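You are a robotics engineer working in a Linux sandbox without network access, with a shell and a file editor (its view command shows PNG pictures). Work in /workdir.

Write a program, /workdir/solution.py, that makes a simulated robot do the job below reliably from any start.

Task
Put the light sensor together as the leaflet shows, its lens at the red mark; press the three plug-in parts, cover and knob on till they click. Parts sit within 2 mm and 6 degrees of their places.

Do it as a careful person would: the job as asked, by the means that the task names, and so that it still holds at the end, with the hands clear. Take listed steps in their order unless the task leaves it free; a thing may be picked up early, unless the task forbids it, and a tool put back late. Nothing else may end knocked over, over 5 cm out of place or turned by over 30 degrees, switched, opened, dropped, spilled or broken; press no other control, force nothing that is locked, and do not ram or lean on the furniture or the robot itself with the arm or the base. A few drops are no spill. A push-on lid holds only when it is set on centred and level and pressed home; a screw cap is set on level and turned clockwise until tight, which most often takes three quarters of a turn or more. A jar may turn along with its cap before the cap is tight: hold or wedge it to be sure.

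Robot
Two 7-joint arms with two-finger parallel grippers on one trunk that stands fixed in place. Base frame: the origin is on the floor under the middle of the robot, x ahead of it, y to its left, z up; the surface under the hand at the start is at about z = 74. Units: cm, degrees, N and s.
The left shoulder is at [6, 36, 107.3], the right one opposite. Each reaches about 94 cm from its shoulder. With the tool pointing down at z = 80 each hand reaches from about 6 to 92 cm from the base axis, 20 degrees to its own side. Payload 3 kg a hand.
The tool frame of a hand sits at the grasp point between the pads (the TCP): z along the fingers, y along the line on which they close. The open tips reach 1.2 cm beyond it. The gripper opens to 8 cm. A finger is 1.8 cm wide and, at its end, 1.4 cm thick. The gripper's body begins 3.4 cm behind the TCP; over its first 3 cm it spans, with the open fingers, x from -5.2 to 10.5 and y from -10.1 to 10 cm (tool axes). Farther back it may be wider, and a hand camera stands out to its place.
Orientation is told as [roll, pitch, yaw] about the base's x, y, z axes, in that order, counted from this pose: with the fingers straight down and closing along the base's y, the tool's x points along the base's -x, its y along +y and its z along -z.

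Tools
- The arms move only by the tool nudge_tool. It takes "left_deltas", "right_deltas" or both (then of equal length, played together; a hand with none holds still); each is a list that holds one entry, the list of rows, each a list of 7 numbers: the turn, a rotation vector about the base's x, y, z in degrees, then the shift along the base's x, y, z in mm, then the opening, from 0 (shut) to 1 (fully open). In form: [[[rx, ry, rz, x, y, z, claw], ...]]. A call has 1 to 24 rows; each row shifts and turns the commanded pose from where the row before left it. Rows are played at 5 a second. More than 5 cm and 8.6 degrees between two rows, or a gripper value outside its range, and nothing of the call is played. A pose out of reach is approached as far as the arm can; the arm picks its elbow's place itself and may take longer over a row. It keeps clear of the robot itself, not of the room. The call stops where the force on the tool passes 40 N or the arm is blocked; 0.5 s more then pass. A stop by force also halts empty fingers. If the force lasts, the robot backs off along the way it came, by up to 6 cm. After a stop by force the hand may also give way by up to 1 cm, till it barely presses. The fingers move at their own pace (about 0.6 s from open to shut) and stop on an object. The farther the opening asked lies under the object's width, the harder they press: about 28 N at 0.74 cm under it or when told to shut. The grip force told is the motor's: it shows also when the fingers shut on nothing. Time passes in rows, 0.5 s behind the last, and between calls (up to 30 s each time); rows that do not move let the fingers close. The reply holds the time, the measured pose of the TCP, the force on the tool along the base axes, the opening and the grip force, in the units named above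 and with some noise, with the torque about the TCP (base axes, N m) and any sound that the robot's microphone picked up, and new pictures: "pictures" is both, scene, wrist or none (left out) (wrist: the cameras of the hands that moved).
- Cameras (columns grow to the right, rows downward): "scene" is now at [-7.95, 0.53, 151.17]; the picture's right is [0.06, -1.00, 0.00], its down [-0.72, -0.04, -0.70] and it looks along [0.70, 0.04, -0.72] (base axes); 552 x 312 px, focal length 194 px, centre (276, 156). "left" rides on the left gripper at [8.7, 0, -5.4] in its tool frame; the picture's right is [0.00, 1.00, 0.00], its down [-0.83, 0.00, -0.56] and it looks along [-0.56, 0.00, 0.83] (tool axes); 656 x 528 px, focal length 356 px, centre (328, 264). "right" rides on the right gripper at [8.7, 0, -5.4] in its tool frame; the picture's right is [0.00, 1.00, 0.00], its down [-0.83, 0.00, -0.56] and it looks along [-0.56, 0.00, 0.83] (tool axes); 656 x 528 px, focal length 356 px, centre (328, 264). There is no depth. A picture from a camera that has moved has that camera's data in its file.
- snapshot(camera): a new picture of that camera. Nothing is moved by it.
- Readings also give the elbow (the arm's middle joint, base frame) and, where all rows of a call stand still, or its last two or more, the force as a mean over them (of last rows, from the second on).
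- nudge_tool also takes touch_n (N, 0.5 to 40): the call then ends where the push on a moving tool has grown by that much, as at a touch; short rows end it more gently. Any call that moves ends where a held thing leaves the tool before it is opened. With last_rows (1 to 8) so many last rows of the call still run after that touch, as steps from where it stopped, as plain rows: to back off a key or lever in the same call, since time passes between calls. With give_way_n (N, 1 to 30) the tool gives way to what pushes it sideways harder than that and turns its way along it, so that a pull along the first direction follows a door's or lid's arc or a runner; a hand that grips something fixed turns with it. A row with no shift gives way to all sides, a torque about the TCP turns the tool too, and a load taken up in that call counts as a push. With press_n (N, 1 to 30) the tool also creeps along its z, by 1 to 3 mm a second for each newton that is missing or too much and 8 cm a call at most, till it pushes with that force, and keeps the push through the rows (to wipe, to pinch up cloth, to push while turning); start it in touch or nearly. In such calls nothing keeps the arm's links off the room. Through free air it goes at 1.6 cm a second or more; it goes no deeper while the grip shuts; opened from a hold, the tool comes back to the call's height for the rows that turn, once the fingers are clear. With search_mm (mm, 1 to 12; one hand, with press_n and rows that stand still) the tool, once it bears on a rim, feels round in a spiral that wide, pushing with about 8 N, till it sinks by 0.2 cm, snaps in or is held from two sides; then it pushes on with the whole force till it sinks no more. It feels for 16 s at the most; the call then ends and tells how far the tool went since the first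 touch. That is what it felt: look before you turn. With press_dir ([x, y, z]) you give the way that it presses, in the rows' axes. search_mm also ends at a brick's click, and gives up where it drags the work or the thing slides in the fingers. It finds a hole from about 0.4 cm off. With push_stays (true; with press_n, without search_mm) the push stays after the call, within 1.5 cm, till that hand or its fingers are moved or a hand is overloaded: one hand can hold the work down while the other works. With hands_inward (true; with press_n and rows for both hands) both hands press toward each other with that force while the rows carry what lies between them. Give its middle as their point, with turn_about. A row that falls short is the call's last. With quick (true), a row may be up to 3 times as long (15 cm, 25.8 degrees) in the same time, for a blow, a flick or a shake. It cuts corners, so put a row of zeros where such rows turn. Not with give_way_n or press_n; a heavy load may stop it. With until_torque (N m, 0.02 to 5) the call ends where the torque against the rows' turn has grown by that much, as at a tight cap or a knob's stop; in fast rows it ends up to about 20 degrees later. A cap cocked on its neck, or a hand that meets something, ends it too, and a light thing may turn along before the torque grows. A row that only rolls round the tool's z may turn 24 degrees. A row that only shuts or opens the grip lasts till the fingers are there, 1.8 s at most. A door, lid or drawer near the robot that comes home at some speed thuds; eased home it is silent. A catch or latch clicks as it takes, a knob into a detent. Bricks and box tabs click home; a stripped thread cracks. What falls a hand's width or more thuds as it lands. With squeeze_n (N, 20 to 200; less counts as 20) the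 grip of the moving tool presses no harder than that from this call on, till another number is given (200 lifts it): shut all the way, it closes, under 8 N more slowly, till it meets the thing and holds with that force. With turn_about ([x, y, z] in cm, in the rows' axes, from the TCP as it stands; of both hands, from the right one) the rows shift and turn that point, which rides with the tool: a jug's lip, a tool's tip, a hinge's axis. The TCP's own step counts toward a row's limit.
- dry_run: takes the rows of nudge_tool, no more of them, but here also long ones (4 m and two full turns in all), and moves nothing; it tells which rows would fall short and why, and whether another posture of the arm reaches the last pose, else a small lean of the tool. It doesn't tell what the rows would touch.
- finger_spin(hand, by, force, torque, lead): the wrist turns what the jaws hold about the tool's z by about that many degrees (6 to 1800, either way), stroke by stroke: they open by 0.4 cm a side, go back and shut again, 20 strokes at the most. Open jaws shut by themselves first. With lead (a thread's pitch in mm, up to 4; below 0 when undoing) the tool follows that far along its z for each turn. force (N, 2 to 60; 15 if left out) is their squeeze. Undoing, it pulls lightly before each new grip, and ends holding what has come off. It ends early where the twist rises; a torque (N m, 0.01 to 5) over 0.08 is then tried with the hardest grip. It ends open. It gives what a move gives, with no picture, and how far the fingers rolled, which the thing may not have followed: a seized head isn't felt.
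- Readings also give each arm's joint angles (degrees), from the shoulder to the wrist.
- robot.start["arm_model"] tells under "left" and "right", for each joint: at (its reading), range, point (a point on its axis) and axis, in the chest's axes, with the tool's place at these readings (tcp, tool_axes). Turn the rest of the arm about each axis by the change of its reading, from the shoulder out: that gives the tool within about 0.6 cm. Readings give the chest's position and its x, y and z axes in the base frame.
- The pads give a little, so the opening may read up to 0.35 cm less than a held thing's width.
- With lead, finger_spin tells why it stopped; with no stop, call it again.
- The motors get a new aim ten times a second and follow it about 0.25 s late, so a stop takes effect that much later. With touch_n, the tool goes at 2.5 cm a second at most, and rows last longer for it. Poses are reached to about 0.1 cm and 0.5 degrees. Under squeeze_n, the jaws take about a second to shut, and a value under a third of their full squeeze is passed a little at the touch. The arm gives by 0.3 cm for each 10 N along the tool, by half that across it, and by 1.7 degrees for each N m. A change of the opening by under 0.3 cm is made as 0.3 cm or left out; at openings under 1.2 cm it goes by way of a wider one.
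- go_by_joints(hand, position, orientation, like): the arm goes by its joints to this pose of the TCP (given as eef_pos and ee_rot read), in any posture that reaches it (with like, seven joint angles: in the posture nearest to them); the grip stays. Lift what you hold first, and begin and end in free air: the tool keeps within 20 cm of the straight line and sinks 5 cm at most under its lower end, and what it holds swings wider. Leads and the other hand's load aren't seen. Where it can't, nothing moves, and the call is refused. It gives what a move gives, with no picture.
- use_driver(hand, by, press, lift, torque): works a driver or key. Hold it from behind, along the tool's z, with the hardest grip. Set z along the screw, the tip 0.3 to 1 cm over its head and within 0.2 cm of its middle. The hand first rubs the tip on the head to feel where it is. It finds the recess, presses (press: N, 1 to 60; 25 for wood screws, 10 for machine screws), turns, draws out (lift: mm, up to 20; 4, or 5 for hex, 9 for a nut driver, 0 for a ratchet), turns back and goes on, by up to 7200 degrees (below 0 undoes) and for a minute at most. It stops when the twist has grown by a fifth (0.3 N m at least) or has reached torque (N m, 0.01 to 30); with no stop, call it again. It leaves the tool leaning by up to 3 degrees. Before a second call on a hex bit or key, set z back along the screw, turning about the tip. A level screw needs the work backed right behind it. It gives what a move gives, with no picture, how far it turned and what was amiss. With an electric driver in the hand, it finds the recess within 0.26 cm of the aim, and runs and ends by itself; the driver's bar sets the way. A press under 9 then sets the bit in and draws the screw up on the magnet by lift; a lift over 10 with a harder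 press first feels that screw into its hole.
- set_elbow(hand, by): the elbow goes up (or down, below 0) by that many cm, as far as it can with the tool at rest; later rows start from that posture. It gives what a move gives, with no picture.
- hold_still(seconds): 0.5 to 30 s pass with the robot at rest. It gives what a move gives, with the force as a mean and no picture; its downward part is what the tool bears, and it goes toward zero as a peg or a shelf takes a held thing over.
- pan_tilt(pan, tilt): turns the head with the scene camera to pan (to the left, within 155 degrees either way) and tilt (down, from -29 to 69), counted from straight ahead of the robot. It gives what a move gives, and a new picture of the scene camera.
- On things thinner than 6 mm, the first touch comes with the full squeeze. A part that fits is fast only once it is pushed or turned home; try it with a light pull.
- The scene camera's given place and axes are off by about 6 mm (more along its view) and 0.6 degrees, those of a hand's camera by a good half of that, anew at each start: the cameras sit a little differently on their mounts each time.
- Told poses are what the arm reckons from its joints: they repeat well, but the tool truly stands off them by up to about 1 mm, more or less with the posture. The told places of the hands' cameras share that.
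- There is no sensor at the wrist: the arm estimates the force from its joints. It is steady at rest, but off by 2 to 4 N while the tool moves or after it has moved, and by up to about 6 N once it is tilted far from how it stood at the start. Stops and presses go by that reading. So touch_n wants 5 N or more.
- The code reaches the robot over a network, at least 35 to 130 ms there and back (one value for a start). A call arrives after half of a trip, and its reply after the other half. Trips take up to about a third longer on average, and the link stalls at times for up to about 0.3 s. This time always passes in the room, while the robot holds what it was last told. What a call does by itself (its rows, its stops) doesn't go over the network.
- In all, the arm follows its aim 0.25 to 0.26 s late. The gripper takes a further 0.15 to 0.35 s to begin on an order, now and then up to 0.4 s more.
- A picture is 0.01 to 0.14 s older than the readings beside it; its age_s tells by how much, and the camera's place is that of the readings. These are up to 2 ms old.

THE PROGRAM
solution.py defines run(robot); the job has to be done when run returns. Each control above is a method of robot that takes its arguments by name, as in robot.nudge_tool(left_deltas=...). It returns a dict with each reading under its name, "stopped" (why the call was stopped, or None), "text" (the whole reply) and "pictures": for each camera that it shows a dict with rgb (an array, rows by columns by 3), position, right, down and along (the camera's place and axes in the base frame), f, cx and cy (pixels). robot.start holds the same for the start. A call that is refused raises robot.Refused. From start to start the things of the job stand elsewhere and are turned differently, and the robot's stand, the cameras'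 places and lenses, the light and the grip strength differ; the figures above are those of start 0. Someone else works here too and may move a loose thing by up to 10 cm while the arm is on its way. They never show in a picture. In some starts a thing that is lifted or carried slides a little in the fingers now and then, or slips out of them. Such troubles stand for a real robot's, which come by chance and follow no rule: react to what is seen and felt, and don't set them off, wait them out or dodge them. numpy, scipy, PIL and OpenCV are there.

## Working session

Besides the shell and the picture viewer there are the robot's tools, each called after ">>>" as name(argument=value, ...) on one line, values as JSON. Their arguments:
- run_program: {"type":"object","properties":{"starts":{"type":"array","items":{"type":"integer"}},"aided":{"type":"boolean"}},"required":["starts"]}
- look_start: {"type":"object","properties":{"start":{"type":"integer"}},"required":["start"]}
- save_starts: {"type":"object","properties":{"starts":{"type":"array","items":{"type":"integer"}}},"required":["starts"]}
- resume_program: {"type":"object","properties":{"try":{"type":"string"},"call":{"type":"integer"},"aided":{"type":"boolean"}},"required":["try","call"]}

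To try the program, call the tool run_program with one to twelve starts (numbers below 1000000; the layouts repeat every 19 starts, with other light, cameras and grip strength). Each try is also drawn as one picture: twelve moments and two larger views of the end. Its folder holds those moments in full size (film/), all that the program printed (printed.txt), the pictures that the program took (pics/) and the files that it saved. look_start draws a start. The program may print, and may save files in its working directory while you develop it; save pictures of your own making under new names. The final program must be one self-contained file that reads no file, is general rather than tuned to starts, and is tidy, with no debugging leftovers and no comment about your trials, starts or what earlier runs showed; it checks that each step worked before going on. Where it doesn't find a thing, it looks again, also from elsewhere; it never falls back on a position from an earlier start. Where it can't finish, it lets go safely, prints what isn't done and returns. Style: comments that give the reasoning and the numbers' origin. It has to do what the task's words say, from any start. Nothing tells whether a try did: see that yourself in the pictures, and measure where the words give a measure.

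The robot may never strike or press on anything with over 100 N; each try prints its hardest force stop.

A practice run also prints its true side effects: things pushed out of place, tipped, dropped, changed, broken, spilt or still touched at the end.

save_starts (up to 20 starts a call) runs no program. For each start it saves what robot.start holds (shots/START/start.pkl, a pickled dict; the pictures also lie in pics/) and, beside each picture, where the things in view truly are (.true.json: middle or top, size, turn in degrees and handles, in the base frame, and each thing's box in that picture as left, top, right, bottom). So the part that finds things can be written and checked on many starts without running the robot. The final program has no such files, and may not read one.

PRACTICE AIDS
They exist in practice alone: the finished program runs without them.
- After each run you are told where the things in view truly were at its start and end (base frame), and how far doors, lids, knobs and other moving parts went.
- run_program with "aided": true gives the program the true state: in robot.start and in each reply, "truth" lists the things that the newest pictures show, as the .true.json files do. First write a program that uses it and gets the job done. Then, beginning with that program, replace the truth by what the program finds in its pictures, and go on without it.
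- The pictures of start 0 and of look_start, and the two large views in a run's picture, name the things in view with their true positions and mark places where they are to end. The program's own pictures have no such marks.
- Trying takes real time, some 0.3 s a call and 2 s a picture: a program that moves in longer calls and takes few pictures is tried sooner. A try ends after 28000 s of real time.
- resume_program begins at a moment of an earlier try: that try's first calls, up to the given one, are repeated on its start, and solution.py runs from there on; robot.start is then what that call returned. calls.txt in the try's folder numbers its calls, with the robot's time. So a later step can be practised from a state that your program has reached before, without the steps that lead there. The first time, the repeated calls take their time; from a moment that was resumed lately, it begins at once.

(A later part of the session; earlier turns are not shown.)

```bash
cd /workdir && cat src/32_find.py
```

```text
# --------------------------------------------------------------------------
# Finding a part: colour says roughly how it lies, edges say exactly
# --------------------------------------------------------------------------

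# In this order the telling colours come first, and the dark parts are sought in what is left.
MAIN_STUFF = {"board": "board", "cover": "blue", "lens panel": "red", "relay": "orange", "plug": "green",
              "fuse": "yellow", "socket panel": "slate", "knob": "dark"}
SIDES = spread_directions(200).astype(np.float32)
CUBE_TURNS = Rotation.create_group("O").as_matrix()
# Every way that a part may lie, about 17 degrees apart.
ALL_TURNS = np.array([turn(Z, yaw) @ tool_axes(up, X + 0.1 * Y).T for yaw in range(0, 360, 15)
                      for up in np.vstack([np.eye(3), -np.eye(3), spread_directions(110)])])
FLAT_TURNS = ALL_TURNS[np.abs(ALL_TURNS[:, 2]).max(1) > 0.9999]
CLEAR_OUTLINE = 0.47  # in close views a right fit has over half its outline on edges, one 0.4 cm off under 0.44


class Fit(NamedTuple):
    place: np.ndarray
    gain: float     # cm2 of the right colour less those of the wrong one, summed over the views
    seen: float     # cm2 in sight, summed likewise
    outline: float  # the share of the outline that lies on edges

    @property
    def colour(self):
        return self.gain / (self.seen + 1e-3)

    def merit(self):
        return self.gain * (0.3 + self.outline)

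    def sure(self):
        return self.colour > 0.4 and self.outline > 0.6

    def likely(self):
        """Right fits lie well above these shares, and wrong ones have under 0.4 of their outline."""
        return self.gain > 0.3 and self.colour > 0.15 and self.outline > 0.42


def ground(tray, points):
    """The height of the kit board, or beside it of the table, under the points."""
    beside = (np.abs((points - tray[:3, 3]) @ tray[:3, :2]) > TRAY_HALF).any(-1)
    return tray[2, 3] - TRAY_THICKNESS * beside


@functools.cache
def looks(name):
    """The middle of a part's main stuff, points on the part from there, their stuff, and for each
    of SIDES those that show and how large."""
    shape = SHAPES[name]
    points, normals, areas, stuffs = shape.surface(np.sqrt(shape.surface(0.3)[2].sum() / 420))
    cover = np.array([areas * np.maximum(normals @ side, 0) * ~shape.hides(points + 0.01 * normals, 100 * side)
                      for side in SIDES], np.float32)
    shown = np.argsort(-cover, axis=1)[:, :int(np.percentile((cover > 0).sum(1), 90))]
    main = np.vstack([solid.corners for solid in shape.solids if solid.stuff == MAIN_STUFF[name]])
    pivot = (main.min(0) + main.max(0)) / 2
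    return (pivot, (points - pivot).astype(np.float32), np.array([STUFFS.index(s) for s in shape.stuffs])[stuffs],
            shown, np.take_along_axis(cover, shown, 1))


class Search:
    """Looks for one part in some views, among other bodies whose places are known.

    A colour that one of those explains already is little reason for the part to be there, so it
    counts for a fifth, unless the part is `expected` at that very place."""

    def __init__(self, name, views, bodies, tray, expected):
        self.shape, self.main, self.tray = SHAPES[name], STUFFS.index(MAIN_STUFF[name]), tray
        self.pivot, self.points, self.stuffs, self.shown, self.cover = looks(name)
        self.twins, self.explained = np.array(TWINS[name]), 1 if expected else 0.2
        self.sights = self.all_sights = [(view, *view.scenery(bodies)) for view in views]

    def score(self, middles, axes):
        """For each pose the area that speaks for it less that against it, and the area in sight (cm2)."""
        gain, seen = np.zeros((2, len(middles)))
        for view, blinds, known in self.sights:
            to_camera = inverse(view.camera)
            local, centres = (to_camera[:3, :3] @ axes).astype(np.float32), apply(to_camera, middles).astype(np.float32)
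            side = (-(centres[:, None] @ local)[:, 0] @ SIDES.T).argmax(1)
            shown = self.shown[side]
            x, y, z = (local @ self.points[shown].transpose(0, 2, 1) + centres[..., None]).transpose(1, 0, 2)
            scale = np.float32(view.focal) / np.maximum(z, 0.1)
            u, v = ((a * scale + np.float32(c + 0.5)).astype(np.int32) for a, c in zip((x, y), view.centre))
            inside = (u > 0) & (u < view.size[0]) & (v > 0) & (v < view.size[1])
            at, stuffs = (v * int(view.size[0]) + u) * inside, self.stuffs[shown]
            area = self.cover[side] * (inside & (z < blinds.take(at) + 0.4))
            evidence = EVIDENCE.take(stuffs * EVIDENCE.shape[1] + view.cells.take(at))
            evidence[(evidence > 0) & KIN[stuffs, known.take(at)]] *= self.explained
            gain += (area * evidence).sum(1)
            seen += area.sum(1)
        # What would be sunk in the board or the table is out of sight, and has to count against a pose here.
        points = self.points[::5] @ axes.transpose(0, 2, 1) + middles[:, None]
        sunk = np.clip((ground(self.tray, points) - points[..., 2] - 0.05) / 0.15, 0, 1).mean(1)
        return gain - 4 * sunk * self.cover.sum(1).mean() * len(self.sights), seen

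    def distinct(self, axes, gains, count, degrees):
        """Indices of the best orientations, none of them within so many degrees of a better one."""
        free, chosen = np.ones(len(axes), bool), []
        while len(chosen) < count and free.any():
            chosen.append(np.where(free, gains, -np.inf).argmax())
            traces = axes.reshape(-1, 9) @ (axes[chosen[-1]] @ self.twins).reshape(-1, 9).T
            free &= traces.max(1) < 1 + 2 * np.cos(np.radians(degrees))
        return chosen

    def climb(self, middles, axes, spread, keep, rounds=9, level=False):
        """Random search from each start, narrowing as it goes; gives the `keep` best different poses.

        With `level` the part only slides and turns on the ground."""
        chance, tries = np.random.default_rng(0), 36
        for step in range(rounds):
            scale = spread * 0.12 ** (step / (rounds - 1))
            shifts = chance.normal(size=(len(middles), tries, 3)) * scale
            spins = chance.normal(size=(len(middles), tries, 3)) * min(0.25, scale / (0.7 * self.shape.radius))
            shifts[:, 0] = spins[:, 0] = 0
            if level:
                shifts[..., 2] = spins[..., :2] = 0
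            tried = Rotation.from_rotvec(spins.reshape(-1, 3)).as_matrix() @ np.repeat(axes, tries, 0)
            gain = self.score((middles[:, None] + shifts).reshape(-1, 3), tried)[0].reshape(-1, tries)
            elite = np.argsort(-gain, axis=1)[:, :4, None]
            middles = middles + np.take_along_axis(shifts, elite, 1).mean(1)
            axes = Rotation.from_rotvec(np.take_along_axis(spins, elite, 1).mean(1)).as_matrix() @ axes
            best = self.distinct(axes, np.sort(gain)[:, -4:].mean(1), max(keep, int(0.75 * len(middles))), 12)
            middles, axes = middles[best], axes[best]
        return [pose(m - a @ self.pivot, a) for m, a in zip(middles[:keep], axes[:keep])]

    def spots(self, relief, count):
        """The likeliest places of the part's middle: on top of what is known, where most views see its main colour."""
        cell = 0.4
        grid = np.meshgrid(np.arange(-26, 22, cell), np.arange(-32, 32, cell), np.arange(0.25, 3, 0.5), indexing="ij")
        points, votes, voters = np.stack(grid, -1) + self.tray[:3, 3] * (1, 1, 0), 0, 1.5
        points[..., 2] += relief.under(points)
        for view, blinds, known in self.all_sights:
            local = apply(inverse(view.camera), points)
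            pixels = view.pixels(local)
            seen = view.inside(pixels) & (local[..., 2] > 3) & (local[..., 2] < view.read(blinds, pixels) + 0.5)
            there = (EVIDENCE[self.main].take(view.cells) > 0) & ~KIN[self.main].take(known)
            votes, voters = votes + seen * view.read(there, pixels), voters + seen
        size = self.shape.radius / 3
        votes = (votes / voters) ** 3 * (points[..., 2] < self.tray[2, 3] + 6)
        heaps = gaussian_filter(votes, (size / cell, size / cell, size / 0.7), mode="constant")
        found, least = [], max(0.001, 0.2 * heaps.max())
        while len(found) < count and heaps.max() > least:
            spot = peak = points[np.unravel_index(heaps.argmax(), heaps.shape)]
            for _ in range(4):  # on to the middle of the votes that one such part could cover
                near = np.linalg.norm((points - spot)[..., :2], axis=-1) < self.shape.radius
                spot = np.average(points[near], 0, votes[near] + 1e-9)
            heaps[near | (np.linalg.norm((points - peak)[..., :2], axis=-1) < self.shape.radius)] = 0
            found.append(spot)
        return found

    def focus(self, spot, count=5):
        """From here on only the nearest views that show the spot are used."""
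        def rank(sight):
            view, blinds, _ = sight
            local = apply(inverse(view.camera), spot + self.shape.radius / 2 * np.vstack([np.eye(3), -X, -Y]))
            pixels = view.pixels(local)
            shows = view.inside(pixels) & (local[:, 2] > 2) & (local[:, 2] < view.read(blinds, pixels) + 0.5)
            return shows.mean() / np.linalg.norm(local[0])
        self.sights = [sight for sight in sorted(self.all_sights, key=rank, reverse=True)[:count] if rank(sight) > 0]

    def settle(self, place, firm=firmness(0.5, 20), reaches=(3, 2, 1.5, 1, 1, 0.7, 0.7)):
        """Fits the edges from a rough pose."""
        views, blinds = [s[0] for s in self.sights], [s[1] for s in self.sights]
        (place,), (outline,) = adjust([self.shape], [place], [firm], views, blinds, reaches)
        (gain,), (seen,) = self.score(apply(place, [self.pivot]), place[None, :3, :3])
        return Fit(place, gain, seen, outline)

    def by_edges(self, starts, reach):
        """Of the fits from poses that are off by up to `reach` pixels, the one with the clearest outline.

        For a part among grey walls or between fingers, where little of its colour shows."""
        fits = [self.settle(start, firmness(0.15, 2.5), (*range(reach, 1, -1), 1.5, 1, 0.7, 0.7)) for start in starts]
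        return max(fits, key=lambda fit: fit.outline)

    def right_way_up(self, panel):
        """A panel's pose or its upside-down one. They differ by a 0.08 cm bevel and by 0.15 cm at the boss,
        so each view is fitted by itself: then only the shape counts, not the camera's place."""
        def borne_out(place):
            share = np.zeros(2)
            for view, blinds, _ in self.sights:
                (own,), _ = adjust([self.shape], [place], [firmness(0.03, 0.5)], [view], [blinds], (1, 0.7, 0.7))
                points, ways, outline = view.edges(self.shape, own, blinds)
                share += sum(view.pull(points, ways, counted, 0.6)[2] for counted in (outline, np.ones_like(outline)))
            return share[0] / (share[1] + 1)
        return max((self.settle(start, firmness(0.2, 5), (2, 1.5, 1, 1, 0.7, 0.7)).place
                    for start in (panel, panel @ UPSIDE_DOWN)), key=borne_out)

    def around(self, spot):
        """The fits near a spot, best first, with nothing known of how the part is turned."""
        self.focus(spot, 4)
        floors = ground(self.tray, spot + self.shape.radius / 2 * np.array([X, Y, -X, -Y]))
        spread, roughs = 0.2 + 0.15 * self.shape.radius, []
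        # Most parts lie flat on the ground; the others lean on something, and may lie higher.
        for turns, floor, level in ((FLAT_TURNS, floors.max(), True), (ALL_TURNS, floors.mean(), False)):
            middles = np.tile(spot, (len(turns), 1))
            middles[:, 2] = np.maximum(floor - (turns[:, 2] @ self.points.T).min(1), 0 if level else spot[2] - 0.6)
            best = self.distinct(turns, self.score(middles, turns)[0], 20, 30)
            roughs.append(self.climb(middles[best], turns[best], spread, 3, level=level))
        self.focus(spot, 7)
        fits = [self.settle(rough) for rough in roughs[0]] + [self.polish(roughs[1][0], 0.35)]
        return self.look_alikes(max(fits, key=Fit.merit).place)

    def polish(self, place, spread):
        """The fit that colour and edges lead to from a pose that is off by about `spread` cm."""
        return self.settle(self.climb(apply(place, [self.pivot]), place[None, :3, :3], spread, 1, 12)[0])

    def look_alikes(self, place):
        """These parts are nearly boxes, so what fits next best is a quarter or a half turn away."""
        middles, axes = np.tile(apply(place, self.pivot), (24, 1)), place[:3, :3] @ CUBE_TURNS
        best = self.distinct(axes, self.score(middles, axes)[0], 10, 45)
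        fits = [self.settle(rough) for rough in [place] + self.climb(middles[best], axes[best], 0.2, 4, 6)]
        best = self.distinct(np.array([fit.place[:3, :3] for fit in fits]), [fit.merit() for fit in fits], 4, 45)
        return [fits[i] for i in best]


def laid_flat(name, place, tray):
    """The pose made level and set on the ground if it is nearly so, which is surer than any fit; else None."""
    k = np.abs(place[2, :3]).argmax()
    if name in PANELS and k != 1:  # on its edge it leans in its holder
        return None
    up = place[:3, k] * np.sign(place[2, k])
    middle = apply(place, SHAPES[name].middle)
    level = turned_about(place, middle, Rotation.align_vectors([Z], [up])[0].as_matrix())
    corners = apply(level, SHAPES[name].corners)
    drop = (corners[:, 2] - ground(tray, corners)).min()
    return shifted(level, -Z * drop) if up[2] > np.cos(np.radians(4)) and abs(drop) < 0.15 else None
```

```bash
cd /workdir && cat src/55_kit.py
```

```text
# --------------------------------------------------------------------------
# What is known of the kit, and how pictures keep that up to date
# --------------------------------------------------------------------------

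SLIDE_COST = 1.5  # cm of edge that have to speak for a part having slid 1 cm or turned 10 degrees in the fingers


class Held(NamedTuple):
    name: str
    hand: str
    grasp: np.void  # as measured: its "tool" is where the hand truly has the part


class Kit:
    def __init__(self, tray):
        self.tray = self.base = tray
        # Till it has been seen, the leaflet is taken to stand as near as it could.
        self.leaflet = shifted(tray, (TRAY_HALF[0] + 2, 0, -TRAY_THICKNESS))
        self.places, self.seated, self.held, self.ruled_out = {}, [], None, []
        self.offered = set()  # the parts that were last brought to their seats, in or not
        self.calibrated = False
        self.mounts = {hand: np.eye(4) for hand in HANDS}
        self.errors = {hand: np.eye(4) for hand in HANDS}  # from the told tool to the true one, as last seen
        self.whites = dict.fromkeys(HANDS)

    @property
    def table(self):
        return self.tray[2, 3] - TRAY_THICKNESS

    def seat(self, name):
        """Where a part belongs. The board has some play on its pins, so what goes onto it follows the board."""
        if "board" in self.seated and name in (*SOCKETS, "knob"):
            off = to_twist(inverse(self.seat("board")) @ self.places["board"]) * (1, 1, 0, 0, 0, 1)
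            return self.base @ from_twist(off) @ pose(SEATS[name])
        return self.base @ pose(SEATS[name])

    def bodies(self, *without):
        fixed = [(SHAPES["tray"], self.tray), (SHAPES["base"], self.base), (LEAFLET, self.leaflet)]
        return fixed + [(SHAPES[name], place) for name, place in self.places.items() if name not in without]

    def obstacles(self, *without):
        return self.bodies(*without) + [(BYSTANDERS, self.tray)]

    def calibrate(self, views):
        """Fits the kit board, the base and how both cameras sit, all at once; then finds the leaflet."""
        level, shapes = firmness(1, (0.1, 0.1, 2)), [SHAPES["tray"], SHAPES["base"]]
        mounts = {hand: rough_mount([view for view in views if view.source == hand])
                  for hand in {view.source for view in views}}
        for view in views:
            view.mount = mounts[view.source]
        blinds = [view.blinds([]) for view in views]
        (rough,), _ = adjust([Shape([SLAB], 0.5)], [find_tray(views)[1]], [level], views, blinds,
                             (8, 8, 6, 4, 3, 2), mounts=True)
        blinds = [view.blinds([(shape, rough) for shape in shapes]) for view in views]
        ways = [rough, rough @ pose(axes=turn(Z, 180))]
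        tray = max(ways, key=lambda way: adjust(shapes[:1], [way], [level], views, blinds, (2, 1))[1][0])
        for view in views:
            view.balance([(shapes[0], tray)], None)
            self.whites[view.source] = view.white
        if self.calibrated:  # parts may hide the red mark by now
            base = min(ways, key=lambda way: angle_between(way, self.base))
        else:
            mark = np.array([(x, y, 0.25) for x in (-0.6, 0, 0.6) for y in (3.3, 3.7, 4.1)])
            red = EVIDENCE[STUFFS.index("red")]
            base = max(ways, key=lambda way: sum(red[view.read(view.cells, view.project(apply(way, mark)))].sum()
                                                 for view in views))
        built = {name: inverse(self.base) @ self.places[name] for name in self.seated}
        bodies = [*zip(shapes, (tray, base)), *((SHAPES[name], base @ place) for name, place in built.items())]
        blinds = [view.blinds(bodies) for view in views]
        (tray, base), found = adjust(shapes, [tray, base], [level, firmness(0.2, (0.1, 0.1, 1))], views, blinds,
                                     (2, 1.5, 1, 1, 0.7, 0.7, 0.7), mounts=True, slack=True)
        if found[0] < 0.5 or (found[1] < 0.5 and not built):
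            raise Trouble("the kit board and the base aren't clearly seen")
        self.tray, self.base, self.leaflet, self.calibrated = tray, base, find_leaflet(views, tray), True
        self.places.update({name: base @ place for name, place in built.items()})
        self.mounts.update({view.source: view.mount for view in views})

    def see(self, reading, hand):
        """The hand's picture, its camera placed by the kit board and the base in it."""
        view = View(reading, hand, self.mounts[hand])
        bodies = self.bodies()
        if self.held:
            bodies.append((SHAPES[self.held.name], view.tools[self.held.hand] @ inverse(self.held.grasp["tool"])))
        anchors = bodies[:2] + [(SHAPES[name], self.places[name]) for name in self.seated]
        adjust(*zip(*anchors), [None] * len(anchors), [view], [view.blinds(bodies)],
               (4, 3, 2, 1.5, 1, 0.7, 0.7), slack=True)
        view.balance(bodies, self.whites[hand])
        self.whites[hand], self.errors[hand] = view.white, view.tool @ inverse(view.tools[hand])
        return view

    def has_shifted(self, views):
        """Whether the outlines of the kit board and the base lie on hardly more edges than by chance."""
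        support = count = 0
        for view in views:
            blinds = view.blinds(self.bodies())
            for shape, place in self.bodies()[:2]:
                points, ways, outline = view.edges(shape, place, blinds)
                if outline.any():
                    support += view.support(points[outline][None], ways[outline], blinds)[0]
                    count += outline.sum()
        return count > 300 and support < 0.2 * count

    def search(self, name, views, expected=False):
        return Search(name, views, self.bodies(name), self.tray, expected)

    def find(self, name, views):
        """Looks for a part anywhere in the views, but for spots that a closer look has ruled out."""
        self.places.pop(name, None)
        if self.in_seat(name, views):
            return True
        search, fits = self.search(name, views), []
        for spot in search.spots(Room(self, self.bodies()).coarse, 5):
            if all(np.linalg.norm(spot - empty) > 2 for part, empty in self.ruled_out if part == name):
                fits.append(search.around(spot)[0])
                if fits[-1].sure():
                    break
        best = max(filter(Fit.likely, fits), key=Fit.merit, default=None)
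        if best:
            self.places[name] = best.place
        return name in self.places

    def refit(self, name, views):
        """Fits a part about where it was last seen; tells whether it is still there."""
        if self.in_seat(name, views):
            return True
        search, place = self.search(name, views), self.places[name]
        fit = max(search.settle(place), search.look_alikes(search.polish(place, 0.2).place)[0], key=Fit.merit)
        if not fit.sure():
            fit = max(fit, search.around(apply(place, search.pivot))[0], key=Fit.merit)
        there = fit.likely() or (fit.colour > 0.5 and fit.outline > 0.33)  # in dim light a rim may vanish in shade
        if there:
            place = search.right_way_up(fit.place) if name in PANELS else fit.place
            self.places[name] = self.rested(name, search, place)
        return there

    def in_seat(self, name, views):
        """Whether a part that was brought to its seat shows in it, at whatever height."""
        if name not in self.offered:
            return False
        search = self.search(name, views, expected=True)
        fit = search.by_edges([self.seat(name) @ pose(high * Z) @ way for high in np.arange(0, ENTRY[name], 0.3)
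                               for way in [np.eye(4)] + [UPSIDE_DOWN] * (name in PANELS)], 2)
        there = fit.outline > CLEAR_OUTLINE and fit.colour > -0.1
        if there:
            self.places[name] = search.right_way_up(fit.place) if name in PANELS else fit.place
        return there

    def has_gone(self, name, views):
        """For a part that the views weren't aimed at: only good sight of the bare spot counts."""
        fit = self.search(name, views).settle(self.places[name], firmness(0.1, 3), (2, 1))
        return fit.seen > SHAPES[name].radius ** 2 and fit.colour < 0 and fit.outline < CLEAR_OUTLINE

    def middle(self, name):
        return apply(self.places[name], SHAPES[name].middle)

    def rested(self, name, search, place):
        flat = laid_flat(name, place, self.tray)
        if flat is None:
            return place
        return search.settle(flat, firmness((0.2, 0.2, 0.01), (0.1, 0.1, 5), flat[:3, :3].T), (1, 0.7, 0.7)).place

    def miss(self, name):
        """How far a part is from its seat: cm aside, cm too high, and degrees."""
        seat, place, middle = self.seat(name), self.places[name], SHAPES[name].middle
        off = apply(inverse(seat) @ place, middle) - middle
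        angle = min(angle_between(seat @ pose(axes=twin), place) for twin in TWINS[name])
        return np.linalg.norm(off[:2]), off[2], tilts(place @ pose(axes=DOWN)) if name == "knob" else angle

    def measure_hold(self, name, grasp, view):
        """The grasp as a picture of the holding hand shows it.

        The pads centre and square the part, so it can only have sunk, been drawn in, and turned between them.
        In its own shade little may show, so it takes clear edges to believe in that."""
        shape, tool, blinds = SHAPES[name], view.tool, view.blinds(self.bodies())
        place = tool @ inverse(squared(grasp))
        shifts = np.vstack([np.arange(0, 1.2, 0.04)[:, None] * (tool[:3, 1] * tool[2, 1] - Z),
                            np.arange(0.04, 0.9, 0.04)[:, None] * -tool[:3, 2]])
        pivot, best = apply(place, grip_cost(name, np.array([grasp]))[1][0]), (-np.inf, place)
        for angle in range(-21, 22, 3):
            turned = turned_about(place, pivot, turn(tool[:3, 1], angle))
            points, ways, _ = view.edges(shape, turned, np.full_like(blinds, np.inf))
            if len(points):
                worth = (view.support(points + (shifts @ view.camera[:3, :3])[:, None], ways, blinds) * shape.spacing
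                         - SLIDE_COST * np.sqrt(np.linalg.norm(shifts, axis=1) + abs(angle) / 10))
                best = max(best, (worth.max(), shifted(turned, shifts[worth.argmax()])), key=lambda option: option[0])
        firm = firmness((0.05, 0.02, 0.05), (1, 2.5, 1), grasp["tool"][:3, :3])
        (place,), _ = adjust([shape], [best[1]], [firm], [view], [blinds], (1.5, 1, 0.7, 0.7))
        spin, shift = difference(squared(grasp), inverse(place) @ tool)
        grasp = grasp.copy()
        grasp["tool"] = inverse(place) @ tool
        # After a long slide one picture no longer tells a sinking from a turning.
        grasp["vague"] = np.linalg.norm(shift) > 0.6 or np.linalg.norm(spin) > 10
        return grasp


def squared(grasp):
    """The grasp's tool pose with the faces flat on the pads and midway between them."""
    local = inverse(grasp["clamp"]) @ grasp["tool"]
    closing = Y * np.sign(local[1, 1])
    return grasp["clamp"] @ pose(local[:3, 3] * (1, 0, 1), tool_axes(local[:3, 2] * (1, 0, 1), closing))
```

```bash
cd /workdir && cat src/70_work.py
```

```text
# --------------------------------------------------------------------------
# The work
# --------------------------------------------------------------------------

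CLICKING = (*SOCKETS, "cover", "knob")
# Where fingertips press a part home (in its own axes), the line they close on, and their opening.
# The fuse is pressed off its middle, clear of the taller trimmer; the cover on both sides of the shaft.
PRESSES = {"board": ((0, 0, 4.2), X, 0), "relay": ((0, 0, 2.3), X, 0), "fuse": ((0, -0.3, 1.9), X, 0),
           "plug": ((0, 0, 2.1), X, 0), **dict.fromkeys(PANELS, ((0, 0, 3.46), Y, 0)),
           "cover": ((0, 0, 2.67), Y, 3.0), "knob": ((0, 0, 1.3), X, 0)}
MOST_ROUTE_COST = 5.5  # about that of two fingertip holds in a tight spot; beyond it a part is better laid out first
MOST_STEPS = 50        # for one part; without troubles it takes three to seven


class Assembler(Hands):
    def __init__(self, rig, kit):
        super().__init__(rig, kit)
        self.views, self.resting, self.trying = [], None, None
        self.clicked, self.pressed, self.moved = set(), Counter(), Counter()

    # ---- finding

    def loose(self):
        return [name for name in MAIN_STUFF if name not in self.kit.seated]

    def look_around(self):
        """Finds everything afresh. A part under another only shows once that one is known, hence two rounds."""
        views = self.survey()
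        self.kit.calibrate(views)
        for name in filter(self.kit.places.__contains__, self.loose()):
            if not self.kit.search(name, views).settle(self.kit.places[name], reaches=(1, 0.7)).likely():
                del self.kit.places[name]
        for name in 2 * self.loose():
            if name not in self.kit.places:
                self.kit.find(name, views)

    def hunt(self, name):
        """Looks over the whole kit for a part, then closely into the base and round the parts that might hide it."""
        self.look_around()
        for shape, place in [(SHAPES["base"], self.kit.base)] + [
                (SHAPES[other], self.kit.places[other]) for other in self.loose() if other in self.kit.places]:
            if name in self.kit.places or self.kit.find(name, self.close_ups(shape, place, 3)):
                return
        self.kit.ruled_out.clear()
        raise Trouble(f"the {name} isn't seen")

    def examine(self, name):
        """Close pictures of a part, wherever it is now; they also show whether its neighbours have stayed."""
        if name not in self.kit.places:
            self.hunt(name)
        spot = self.kit.middle(name)
        self.views = self.close_ups(SHAPES[name], self.kit.places[name], 4 if name in PANELS else 3)
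        if not self.kit.refit(name, self.views) and not self.kit.find(name, self.views):
            self.kit.ruled_out.append((name, spot))
        if name not in self.kit.places or np.linalg.norm(self.kit.middle(name) - spot) > 3:
            raise Trouble(f"the {name} isn't where it was thought to be")
        for other in self.loose():
            if other != name and other in self.kit.places and self.kit.has_gone(other, self.views):
                self.kit.find(other, self.views)

    def check_hold(self):
        """Measures how the part sits in the fingers now."""
        name, hand, grasp = self.kit.held
        view = self.look(hand)
        if self.rig.opening(hand) < SHUT:
            self.lay_below_hand()
            raise Trouble(f"the {name} has slipped out of the {hand} hand")
        grasp["vague"] |= not self.grips(hand, grasp)
        if not grasp["vague"]:
            self.kit.held = Held(name, hand, self.kit.measure_hold(name, grasp, view))

    def grips(self, hand, grasp):
        """The pads give, so the opening may read up to 0.35 cm under the width."""
        least = 0 if grasp["vague"] else grasp["width"] - 0.45
        return max(least, SHUT) <= self.rig.opening(hand) < grasp["width"] + 0.15

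    def lay_below_hand(self):
        """The held part has been let go or lost: it will be looked for straight below."""
        name, hand, grasp = self.kit.held
        place = self.tool(hand) @ inverse(grasp["tool"])
        lift = Room(self.kit, self.kit.bodies()).coarse.lift(apply(place, SHAPES[name].corners), 0)
        self.kit.places[name], self.kit.held = shifted(place, lift * Z), None
        self.kit.ruled_out.clear()

    # ---- picking up, handing over, putting down

    def pick(self, name, hand, grasp):
        self.take_turn(hand)
        self.trying = hand, grasp["way"]
        self.rig.asked[hand] = min(grasp["width"] + 2 * grasp["gap"] + 2, FULL_OPENING)
        self.travel(hand, backed(self.kit.places[name] @ grasp["tool"], APPROACH))
        view = self.look(hand)
        before, search = self.kit.places[name], self.kit.search(name, [view], expected=True)
        fit = search.settle(before, firmness(0.1, 3), (3, 2, 1, 0.7))
        hidden = fit.seen < 0.3 * SHAPES[name].radius ** 2
        if not hidden and ((fit.colour < 0.1 and fit.outline < 0.6)
                           or np.linalg.norm(apply(fit.place - before, SHAPES[name].middle)) > 0.2):
            raise Trouble(f"the {name} has moved")
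        search = self.kit.search(name, self.views + [view])
        fit = search.settle(before, firmness(0.1, 3), (1, 0.7))
        place = self.kit.places[name] = self.kit.rested(name, search, fit.place)
        self.rig.grip(hand, grasp["width"] + 2 * grasp["gap"])
        self.slide_onto(hand, name, place, grasp)
        self.close_on(hand, name, place, grasp)
        self.resting = self.kit.places.pop(name)
        self.kit.offered.discard(name)
        (lift,) = self.lifts(self.tool(hand)[None], grasp["width"], self.load(hand))
        self.line(hand, shifted(self.tool(hand), Z * np.clip(lift, 2, 5)), 0.5)
        self.check_hold()

    def slide_onto(self, hand, name, place, grasp):
        """Lines the open fingers up just short of the part and feels forward to the grasp."""
        goal = place @ grasp["tool"]
        clear = TIP + 0.3 - apply(inverse(grasp["tool"]), SHAPES[name].corners)[:, 2].min()
        self.exactly(hand, backed(goal, min(clear, APPROACH)))
        ahead = goal[:3, 2] * ((goal - self.tool(hand))[:3, 3] @ goal[:3, 2])
        left = self.rig.probe(hand, ahead, TOUCH, 0.15)
        if left > 0.2:
            self.line(hand, backed(goal, APPROACH), 1)
            raise Trouble(f"the fingers met something {left:.1f} cm short of the {name}")

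    def close_on(self, hand, name, place, grasp):
        grasp = grasp.copy()
        grasp["tool"] = inverse(place) @ self.tool(hand)
        self.rig.grip(hand, 0)
        if not self.grips(hand, grasp):
            self.let_go(hand, grasp)
            raise Trouble(f"the fingers didn't close on the {name} as planned")
        self.kit.held = Held(name, hand, grasp)

    def let_go(self, hand, grasp):
        """Opens no wider than there is room for, and draws the fingers back along themselves."""
        opening = max(grasp["width"], self.rig.opening(hand)) + 2 * grasp["gap"]
        self.rig.grip(hand, opening)
        if self.rig.opening(hand) < self.rig.asked[hand] - 0.2:
            # Their backs are wedged in something that they would lift, so the part is let go a little higher.
            self.rig.grip(hand, 0)
            self.line(hand, backed(self.tool(hand), 0.35))
            self.rig.grip(hand, opening)
        self.line(hand, backed(self.tool(hand), APPROACH), 0.7)

    def hand_over(self, route):
        name, giver, _ = self.kit.held
        taker, take = other_hand(giver), route.final.copy()
        self.trying, take["gap"] = (taker, take["way"]), HANDOVER_GAP
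        self.travel(giver, route.meeting @ self.kit.held.grasp["tool"])
        self.check_hold()
        give = self.kit.held.grasp
        give["gap"], place = HANDOVER_GAP, self.tool(giver) @ inverse(give["tool"])
        if give["vague"] or fingers_apart(np.array([give]), np.array([take]), SWEEP_SKIN)[0] < 0.03:
            self.trying = None
            raise Trouble(f"the {name} has slid in the {giver} hand")
        # The taker comes in from its own side and judges the part by pictures of its own, a few cm apart.
        stage = backed(place @ take["tool"], 6)
        stations = np.array([shifted(stage, 14 * side_of(taker)), *(stage @ pose(s) for s in (3 * Y, -3 * Y, 3.5 * Z))])
        stations[:, 2, 3] += self.lifts(stations).clip(0)
        self.rig.asked[taker] = min(take["width"] + 3, FULL_OPENING)
        try:
            self.travel(taker, stations[0])
            views = []
            for tool in stations[1:]:
                self.line(taker, tool, 2)
                views.append(self.look(taker))
            search = self.kit.search(name, views, expected=True)
            fit = search.by_edges([place, shifted(place, -0.3 * Z), search.polish(place, 0.3).place], 4)
            if fit.outline < CLEAR_OUTLINE:
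                raise Trouble(f"the {taker} hand doesn't see the {name}")
            self.rig.grip(taker, take["width"] + 2 * take["gap"])
            self.slide_onto(taker, name, fit.place, take)
            self.close_on(taker, name, fit.place, take)
        except Trouble:
            self.withdraw(taker)
            raise
        self.resting = None
        self.let_go(giver, give)
        self.withdraw(giver)
        self.check_hold()

    def withdraw(self, hand):
        """Away from the other hand, and to rest."""
        if not self.rests(hand):
            self.line(hand, backed(self.tool(hand), 2))
            self.get_away(hand, [14 * side_of(hand), 10 * side_of(hand) + 8 * Z])
        self.park(hand)

    def free_spot(self, name, near):
        """Flat ground with room all round, on the near side of the kit."""
        relief = Room(self.kit, self.kit.obstacles(name)).coarse
        flat = cv2.morphologyEx(relief.heights, cv2.MORPH_GRADIENT, np.ones((3, 3), np.uint8)) < 0.05
        room = cv2.distanceTransform(flat.astype(np.uint8), cv2.DIST_L2, 5) * relief.cell
        spots = np.stack([*(np.indices(room.shape) * relief.cell + relief.corner[:, None, None]), relief.heights], -1)
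        x, y, z = np.moveaxis(spots - self.kit.tray[:3, 3], -1, 0)
        worth = np.minimum(room, SHAPES[name].radius + 3) - 0.03 * np.linalg.norm(spots - near, axis=-1)
        worth[(x < -18) | (x > 2) | (np.abs(y) > 20) | (z > 0.1)] = -np.inf
        return spots[np.unravel_index(worth.argmax(), worth.shape)]

    def put_down(self):
        """Sets the held part on a free spot, as it lay before or else with the fingers straight down."""
        name, hand, grasp = self.kit.held
        self.take_turn(hand)
        spot = self.free_spot(name, self.tool(hand)[:3, 3])
        axes = DOWN if self.resting is None else self.resting[:3, :3] @ grasp["tool"][:3, :3]
        middle = apply(inverse(grasp["tool"]), SHAPES[name].middle)
        tools = np.array([pose(spot, turn(Z, yaw) @ axes) @ pose(-middle) for yaw in range(0, 360, 30)])
        tools[:, 2, 3] += self.lifts(tools, grasp["width"], self.load(hand))
        goal = tools[self.planner.postures(hand, tools, self.rig.joints(hand))[1].argmin()]
        self.travel(hand, goal)
        self.rig.probe(hand, (spot[2] - goal[2, 3]) * Z, TOUCH, 0.15)
        self.lay_below_hand()
        self.moved[name] += 1
        self.kit.offered.discard(name)
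        grasp["gap"] = 0.6
        self.let_go(hand, grasp)

    # ---- seating

    def aim(self, final, height):
        """The tool's pose that has the held part so high above its seat."""
        name, _, grasp = self.kit.held
        if grasp["vague"]:
            raise Trouble(f"the {name} has turned in the fingers")
        return self.kit.seat(name) @ pose(height * Z, TWINS[name][final["twin"]]) @ grasp["tool"]

    def height(self):
        name, hand, grasp = self.kit.held
        return (inverse(self.kit.seat(name)) @ self.tool(hand) @ inverse(grasp["tool"]))[2, 3]

    def insert(self, final):
        name, hand, _ = self.kit.held
        entry, short, clicks = ENTRY[name], final["short"], self.rig.clicks
        self.take_turn(hand)
        self.trying = hand, final["way"]
        self.kit.offered.add(name)
        self.travel(hand, self.aim(final, max(entry, 3) + 1))
        self.check_hold()
        for attempt in range(3):
            self.exactly(hand, self.aim(final, entry + 0.3))
            self.check_hold()
            self.exactly(hand, self.aim(final, entry + 0.2))
            self.rig.probe(hand, -Z * (self.height() - short + 0.15), TOUCH + 2)
            if self.height() > entry - 0.2 and attempt:
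                self.rig.play(hand, np.zeros((2, 6)), press_n=8, press_dir=[0, 0, -1], search_mm=3)
                self.rig.probe(hand, 0.1 * Z, TOUCH)
            if self.height() < entry - 0.2:
                break
        else:
            self.line(hand, self.aim(final, entry + 1), 0.5)
            raise Trouble(f"the {name} doesn't go in")
        if name in CLICKING and short < 0.1 and (self.rig.clicks > clicks or self.rig.push(hand, self.height())):
            self.clicked.add(name)
        grasp = self.kit.held.grasp
        grasp["gap"] = final["gap"]
        self.kit.places[name], self.kit.held = self.kit.seat(name) @ pose(axes=TWINS[name][final["twin"]]), None
        self.let_go(hand, grasp)

    def press_home(self, name):
        spot, closing, opening = PRESSES[name]
        seat, high = self.kit.seat(name), max(self.kit.miss(name)[1], 0)
        tools = backed(np.array([seat @ pose(spot, tool_axes(-Z, s * closing)) for s in SIGNS]), TIP + high + 0.5)
        costs = np.array([self.planner.postures(hand, tools, self.rig.joints(hand))[1] + self.rests(hand)
                          for hand in HANDS])
        k, way = np.unravel_index(costs.argmin(), costs.shape)
        hand, tool = HANDS[k], tools[way]
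        self.take_turn(hand)
        self.rig.asked[hand] = opening
        self.travel(hand, shifted(tool, 2 * Z))
        self.look(hand)
        self.exactly(hand, tool)
        if name not in CLICKING:
            self.rig.probe(hand, -Z * (high + 1.5), 2 * TOUCH)
        elif self.rig.push(hand, high + 0.5):
            self.clicked.add(name)
        self.pressed[name] += 1
        self.line(hand, shifted(tool, 2 * Z), 1)

    # ---- deciding

    def holds(self, name, grasps=None):
        place = self.kit.places[name]
        return self.planner.picks(name, place, all_grasps(name) if grasps is None else grasps, self.kit.obstacles(name))

    def lay_out(self, name, holds):
        """Takes a part up to move it to a free spot, by a pinch at any angle if no grasp on its faces is good."""
        pinched = self.holds(name, pinches(name, self.kit.places[name]))
        options = [(grasp["cost"] + 1.5 * grasp["vague"], hand, grasp) for choice in (holds, pinched)
                   for hand, grasps in choice.items() for grasp in np.sort(grasps, order="cost")[:1]]
        if options:
            self.pick(name, *min(options, key=lambda option: option[0])[1:])
            self.put_down()
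        return bool(options)

    def neighbours(self, name):
        """The loose parts near one, nearest first, each with its distance from it and whether it lies on top."""
        points, found = apply(self.kit.places[name], skin(SHAPES[name], 0.3)), []
        for other in set(self.loose()) & set(self.kit.places) - {name}:
            shape, place = SHAPES[other], self.kit.places[other]
            distance = shape.distance(apply(inverse(place), points)).min()
            above = shape.hides(apply(inverse(place), points), apply(inverse(place), points.mean(0) + 100 * Z))
            found.append((distance, other, above.mean() > 0.1))
        return sorted(found)

    def fetch(self, name):
        """Takes a part up for its seat. If that would go badly, it or what is in the way is moved aside first."""
        neighbours = self.neighbours(name)
        blockers = [other for _, other, on_top in neighbours if on_top and self.moved[other] < 2]
        if not blockers:
            holds = self.holds(name)
            route = self.planner.route(name, holds, self.kit.obstacles(name))
            if route and route.cost < MOST_ROUTE_COST + 2 * self.moved[name]:
                return self.pick(name, route.hand, route.grasp)
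            if self.lay_out(name, holds):
                return
            blockers = [other for distance, other, _ in neighbours if distance < 6]
        for other in sorted(blockers, key=self.moved.__getitem__):
            self.examine(other)
            if self.lay_out(other, self.holds(other)):
                return
        raise Trouble(f"the {name} can't be taken from where it lies")

    def carry_on(self):
        name, hand, grasp = self.kit.held
        grasps = np.array([grasp])
        grasps["cost"] = np.minimum(grip_cost(name, grasps)[0], 4)
        route = self.planner.route(name, {hand: grasps}, self.kit.obstacles())
        if route is None:
            self.planner.failures[hand, grasp["way"]] += 1
            self.put_down()
        elif route.meeting is None:
            self.insert(route.final)
        else:
            self.hand_over(route)

    def attend(self, name):
        """Looks at a part that no hand holds, and then counts it seated, presses it home or fetches it."""
        self.examine(name)
        aside, high, angle = self.kit.miss(name)
        # The task allows 0.2 cm and 6 degrees; without a click to go by, some of that is kept for the pictures' error.
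        share = 1 if name in self.clicked else 0.7
        home = max(aside / 0.2, high / 0.2, angle / 6) < share
        if home and (name not in CLICKING or name in self.clicked or self.pressed[name] > 1):
            self.kit.seated.append(name)
            print(f"{name}: in its place" + (", with a click" if name in self.clicked else ""))
        elif aside < 0.25 and high < ENTRY[name] - 0.1 and angle < 8 and self.pressed[name] < 3:
            self.press_home(name)
        else:
            self.pressed[name] = 0
            self.clicked.discard(name)
            self.fetch(name)

    def install(self, name):
        """Takes step after step toward seating a part, each by what was last seen; tells whether it is seated."""
        self.planner.failures.clear()
        troubles = 0
        for _ in range(MOST_STEPS):
            try:
                self.trying, held = None, self.kit.held
                if not self.kit.calibrated or (troubles >= 3 and not held):
                    troubles = 0
                    self.look_around()
                elif not held:
                    self.attend(name)
                elif held.name != name or held.grasp["vague"] or troubles >= 2:
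                    self.put_down()
                else:
                    self.carry_on()
                troubles = 0
            except Trouble as trouble:
                print(f"{name}: {trouble}")
                troubles += 1
                self.planner.failures[self.trying] += 4 if isinstance(trouble, OutOfReach) else 1
                with contextlib.suppress(Trouble):
                    if self.kit.held:
                        self.check_hold()
            if name in self.kit.seated:
                return True
        return False

    def stand_clear(self):
        with contextlib.suppress(Trouble):
            if self.kit.held:
                self.put_down()
        for hand in sorted(HANDS, key=self.rests):
            with contextlib.suppress(Trouble):
                self.park(hand)


def first_sight(rig):
    """The kit board's rough place, from the pictures at the start or else from others with the head turned."""
    views = [View(rig.now, source) for source in rig.now["pictures"]]
    for pan in (25, -25, 0):
        score, tray = find_tray(views)
        if score > 0.3:
            return tray
        rig.call("pan_tilt", pan=pan, tilt=50)
        views.append(View(rig.now, "scene"))


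def run(robot):
    rig = Rig(robot)
    tray = first_sight(rig)
    if tray is None:
        print("Not done: the kit isn't seen, so nothing was put together.")
        return
    work = Assembler(rig, Kit(tray))
    done = list(itertools.takewhile(work.install, SEATS))
    work.stand_clear()
    if len(done) < len(SEATS):
        print("Not done:", ", ".join(list(SEATS)[len(done):]))
```

```bash
cd /workdir && cat src/60_hands.py
```

```text
# --------------------------------------------------------------------------
# Moving about and looking
# --------------------------------------------------------------------------

CLEARANCE = 1.2  # cm kept between a travelling hand, or its load, and all below it
LOOK_DISTANCE = 7.0  # a hand's camera looks straight at what lies this far beyond the TCP


class Hands:
    """Moves the hands by true poses. One hand works over the kit at a time; the other waits aside."""

    def __init__(self, rig, kit):
        self.rig, self.kit = rig, kit
        self.planner = Planner(kit, {hand: Arm(rig.robot.start, hand) for hand in HANDS})

    def tool(self, hand):
        return self.kit.errors[hand] @ self.rig.tool(hand)

    def told(self, hand, tool):
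        return inverse(self.kit.errors[hand]) @ tool

    def look(self, hand):
        return self.kit.see(self.rig.picture(hand), hand)

    def line(self, hand, tool, step=ROW_SHIFT, **options):
        self.rig.move(hand, [self.told(hand, tool)], step, **options)

    def exactly(self, hand, tool, step=1.0):
        """For the last stretch before a thing, so it also heeds a touch."""
        self.line(hand, tool, step, touch_n=2 * TOUCH)
        self.rig.settle(hand, self.told(hand, tool))

    def load(self, hand):
        """Points that ride with the tool; with the grasp unknown, all round it as far as the part could reach."""
        held = self.kit.held
        if not held or held.hand != hand:
            return None
        shape = SHAPES[held.name]
        return 2 * shape.radius * SIDES if held.grasp["vague"] else apply(inverse(held.grasp["tool"]), shape.corners)

    def lifts(self, tools, opening=FULL_OPENING, load=None):
        """How far the hand has to rise from each pose to be clear of what is known."""
        return Room(self.kit, self.kit.obstacles()).hand_lift(tools, opening, load) + CLEARANCE

    def path(self, hand, start, goal, yaw):
        """Poses from start to goal: straight up, across just above everything, straight down.

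        The tool turns by `yaw` about the vertical and the short way for the rest; the path bends
        away from the leaflet where that keeps it lower."""
        rest = difference(pose(axes=turn(Z, yaw)) @ start, goal)[0]
        shift, spin = goal[:3, 3] - start[:3, 3], abs(yaw) + np.linalg.norm(rest)
        room, paths = Room(self.kit, self.kit.obstacles() + [(STRAYS, self.kit.tray)]), []
        opening = max(self.rig.opening(hand), self.rig.asked[hand])
        for bulge in (0, 7, 14):
            count = int(max((np.linalg.norm(shift) + 2 * bulge) / ROW_SHIFT, spin / ROW_TURN)) + 3
            tools = np.array([pose(start[:3, 3] + t * shift - bulge * np.sin(np.pi * t) * X,
                                   turn(rest, t) @ turn(Z, t * yaw) @ start[:3, :3]) for t in np.linspace(0, 1, count)])
            lifts = room.hand_lift(tools, opening, self.load(hand)) + CLEARANCE
            lifts = np.minimum(np.maximum.accumulate(lifts), np.maximum.accumulate(lifts[::-1])[::-1]).clip(0)
            tools[:, 2, 3] += lifts
            paths.append((lifts.max() + 0.25 * bulge, [self.told(hand, tool) for tool in (*tools, goal)]))
        return min(paths, key=lambda path: path[0])[1]

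    def ends_in(self, hand, joints, path):
        """The posture that a path leads to; None if a joint runs out or the arm grazes something on the way."""
        passed = self.planner.arms[hand].trace(joints, path)
        least = min(-1, self.planner.clearance(hand, joints)[0] - 0.2)  # from a tight spot it may only get no worse
        if (passed is not None and self.planner.arms[hand].room(passed[-1]).min() > 0.7 * SPARE
                and self.planner.clearance(hand, passed).min() > least):
            return passed[-1]

    def take_path(self, hand, path):
        possible = self.ends_in(hand, self.rig.joints(hand), path) is not None and self.rig.in_reach(hand, path)
        if possible:
            self.rig.move(hand, path)
        return possible

    def get_away(self, hand, shifts):
        """Takes the first of some straight moves that the arm has room for; tells whether there was one.

        A leaning tool needs less room if it rights itself on the way, and a higher elbow gives more."""
        for attempt in range(3):
            if attempt:
                self.rig.raise_elbow(hand)
            start = self.rig.tool(hand)
            upright = Rotation.align_vectors([-Z], [start[:3, 2]])[0].as_rotvec(degrees=True)
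            for share, shift in itertools.product((0, 0.4), shifts):
                goal = pose(start[:3, 3] + shift + 10 * share * Z, turn(upright, share) @ start[:3, :3])
                if self.take_path(hand, between(start, goal)):
                    return True
        return False

    def travel(self, hand, goal):
        """Straight there if the arm can; else by way of its resting place, where it takes up a fitting posture."""
        arm, now = self.planner.arms[hand], self.rig.joints(hand)
        (joints,), (cost,) = self.planner.postures(hand, [goal], now)
        if np.isfinite(cost):
            if self.take_path(hand, self.path(hand, self.tool(hand), goal, arm.swing(now, joints))):
                return
            for back in self.ways_to_rest(hand, goal, joints):
                if (posture := self.ends_in(hand, joints, back)) is not None:
                    self.park(hand, posture)
                    if self.take_path(hand, back[-2::-1] + [self.told(hand, goal)]):
                        return
        raise OutOfReach(f"the {hand} arm can't reach there")

    def rest_pose(self, hand):
        """Out of the other hand's way, above the things beside the kit, and a forearm's breadth from the wall.

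        A loaded hand stays over the bare table before the kit, where a part that falls is easily had again."""
        ahead, aside = (62, 48) if self.load(hand) is None else (self.kit.tray[0, 3] - TRAY_HALF[0] - 7, 15)
        return pose(np.array([ahead, self.kit.tray[1, 3], self.kit.table + 22]) + aside * side_of(hand), DOWN)

    def rests(self, hand):
        return np.linalg.norm((self.tool(hand) - self.rest_pose(hand))[:3, 3]) < 3

    def ways_to_rest(self, hand, tool, joints):
        """Paths to the resting place that end with the fingers down, some with part of the turn left undone."""
        rest = self.rest_pose(hand)
        yaw = self.planner.arms[hand].swing(joints, self.planner.postures(hand, [rest])[0][0])
        for undone in (0, 50, -50, 100, -100):
            yield self.path(hand, tool, rest @ pose(axes=turn(Z, undone)), yaw - undone)

    def park(self, hand, posture=None):
        """Goes to the resting place and there, far from everything, by the joints into an easy or a given posture."""
        if not self.rests(hand):
            paths = self.ways_to_rest(hand, self.tool(hand), self.rig.joints(hand))
            if not any(self.take_path(hand, path) for path in paths):
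                # Going by the joints, the tool may sink 5 cm and swing its palm, 10 cm each way.
                lift = 17 * Z - 6 * X
                if not self.get_away(hand, [lift, lift - 8 * side_of(hand), lift + 8 * side_of(hand)]):
                    self.rig.follow(hand, [shifted(self.rig.tool(hand), lift)])
        if posture is None:
            posture = self.planner.postures(hand, [self.rest_pose(hand)])[0][0]
        if np.abs(posture - self.rig.joints(hand)).max() > 10:
            self.rig.repose(hand, self.planner.arms[hand].forward(posture)[0][0], posture)

    def take_turn(self, hand):
        self.park(other_hand(hand))

    def survey(self):
        """Pictures of each half of the kit from four sides. With the hands turning about the
        vertical they also show how the cameras sit."""
        views = []
        for hand in HANDS:
            self.take_turn(hand)
            self.rig.asked[hand] = FULL_OPENING
            target = self.kit.tray[:3, 3] + 3 * X + 12 * side_of(hand)
            outward = unit((target - self.planner.arms[hand].points[0]) * (1, 1, 0))
            for yaw in np.array([70, 0, -80, -170]) * side_of(hand)[1]:
                # A far target is reached with the fingers leaning outward.
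                axes = [turn(np.cross(outward, Z), lean) @ turn(Z, yaw) @ DOWN for lean in (0, 10, 20, 30)]
                tools = np.array([pose(target - a @ apply(CAMERA, 25 * Z), a) for a in axes])
                tools[:, 2, 3] += self.lifts(tools).clip(0)
                costs = self.planner.postures(hand, tools)[1] + 0.3 * np.arange(4)
                with contextlib.suppress(OutOfReach):
                    self.travel(hand, tools[costs.argmin()])
                    views.append(View(self.rig.picture(hand), hand, self.kit.mounts[hand]))
        return views

    def viewpoints(self, hand, shape, place, count):
        """Tool poses from which the camera sees most of a body, from directions well apart."""
        middle, distance = apply(place, shape.middle), LOOK_DISTANCE + max(0, shape.radius - 3)
        tools = backed(np.array([pose(middle, turn(Z, yaw) @ turn(Y, lean) @ DOWN)
                                 for yaw in range(0, 360, 30) for lean in (-25, -10, 5, 20)]), distance)
        lifts = self.lifts(tools).clip(0)
        tools[:, 2, 3] += lifts
        joints, costs = self.planner.postures(hand, tools, self.rig.joints(hand))
        costs = 0.15 * costs + 0.08 * lifts + np.where(lifts > 7, np.inf, 0)
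        points, normals, areas, _ = shape.surface(shape.radius / 4)
        points, normals = apply(place, points + 0.02 * normals), normals @ place[:3, :3].T
        eyes = (tools @ CAMERA)[:, :3, 3]
        shows = np.array([(unit(eye - points) * normals).sum(1).clip(0) ** 0.5 * areas for eye in eyes])
        for body, where in self.kit.bodies()[1:]:
            local = apply(inverse(where), points)
            shows *= [~body.hides(local, eye) for eye in apply(inverse(where), eyes)]
        shows /= shows.sum(1).max() + 1e-9
        sights, fresh, chosen = unit(eyes - middle), np.ones(len(points)), []
        for _ in range(count):
            apart = np.min([np.linalg.norm(sights - sights[k], axis=1) for k in chosen] + [np.ones(len(tools))], 0)
            worth = (shows @ fresh + 0.3) * apart - costs - np.where(apart < 0.3, np.inf, 0)
            if np.isfinite(worth.max()):
                chosen.append(worth.argmax())
                fresh = fresh * np.where(shows[chosen[-1]] > 0, 0.6, 1)
        # They are visited in one sweep of the wrist, from its nearer end.
        rolls = joints[:, 6] - self.rig.joints(hand)[6]
        chosen.sort(key=rolls.__getitem__)
        if chosen and abs(rolls[chosen[-1]]) < abs(rolls[chosen[0]]):
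            chosen.reverse()
        return tools[chosen]

    def close_ups(self, shape, place, count):
        """By the hand that is over the kit already, unless the body lies well on the other one's side."""
        hand = max(HANDS, key=lambda hand: place[:3, 3] @ side_of(hand) + 12 * (not self.rests(hand)))
        self.take_turn(hand)
        self.rig.asked[hand], views = FULL_OPENING, []
        for tool in self.viewpoints(hand, shape, place, count):
            with contextlib.suppress(OutOfReach):
                self.travel(hand, tool)
                views.append(self.look(hand))
        if not views:
            raise Trouble("no close view is within reach")
        if self.kit.has_shifted(views):
            self.kit.calibrated = False
            raise Trouble("the kit board has been moved")
        return views
```

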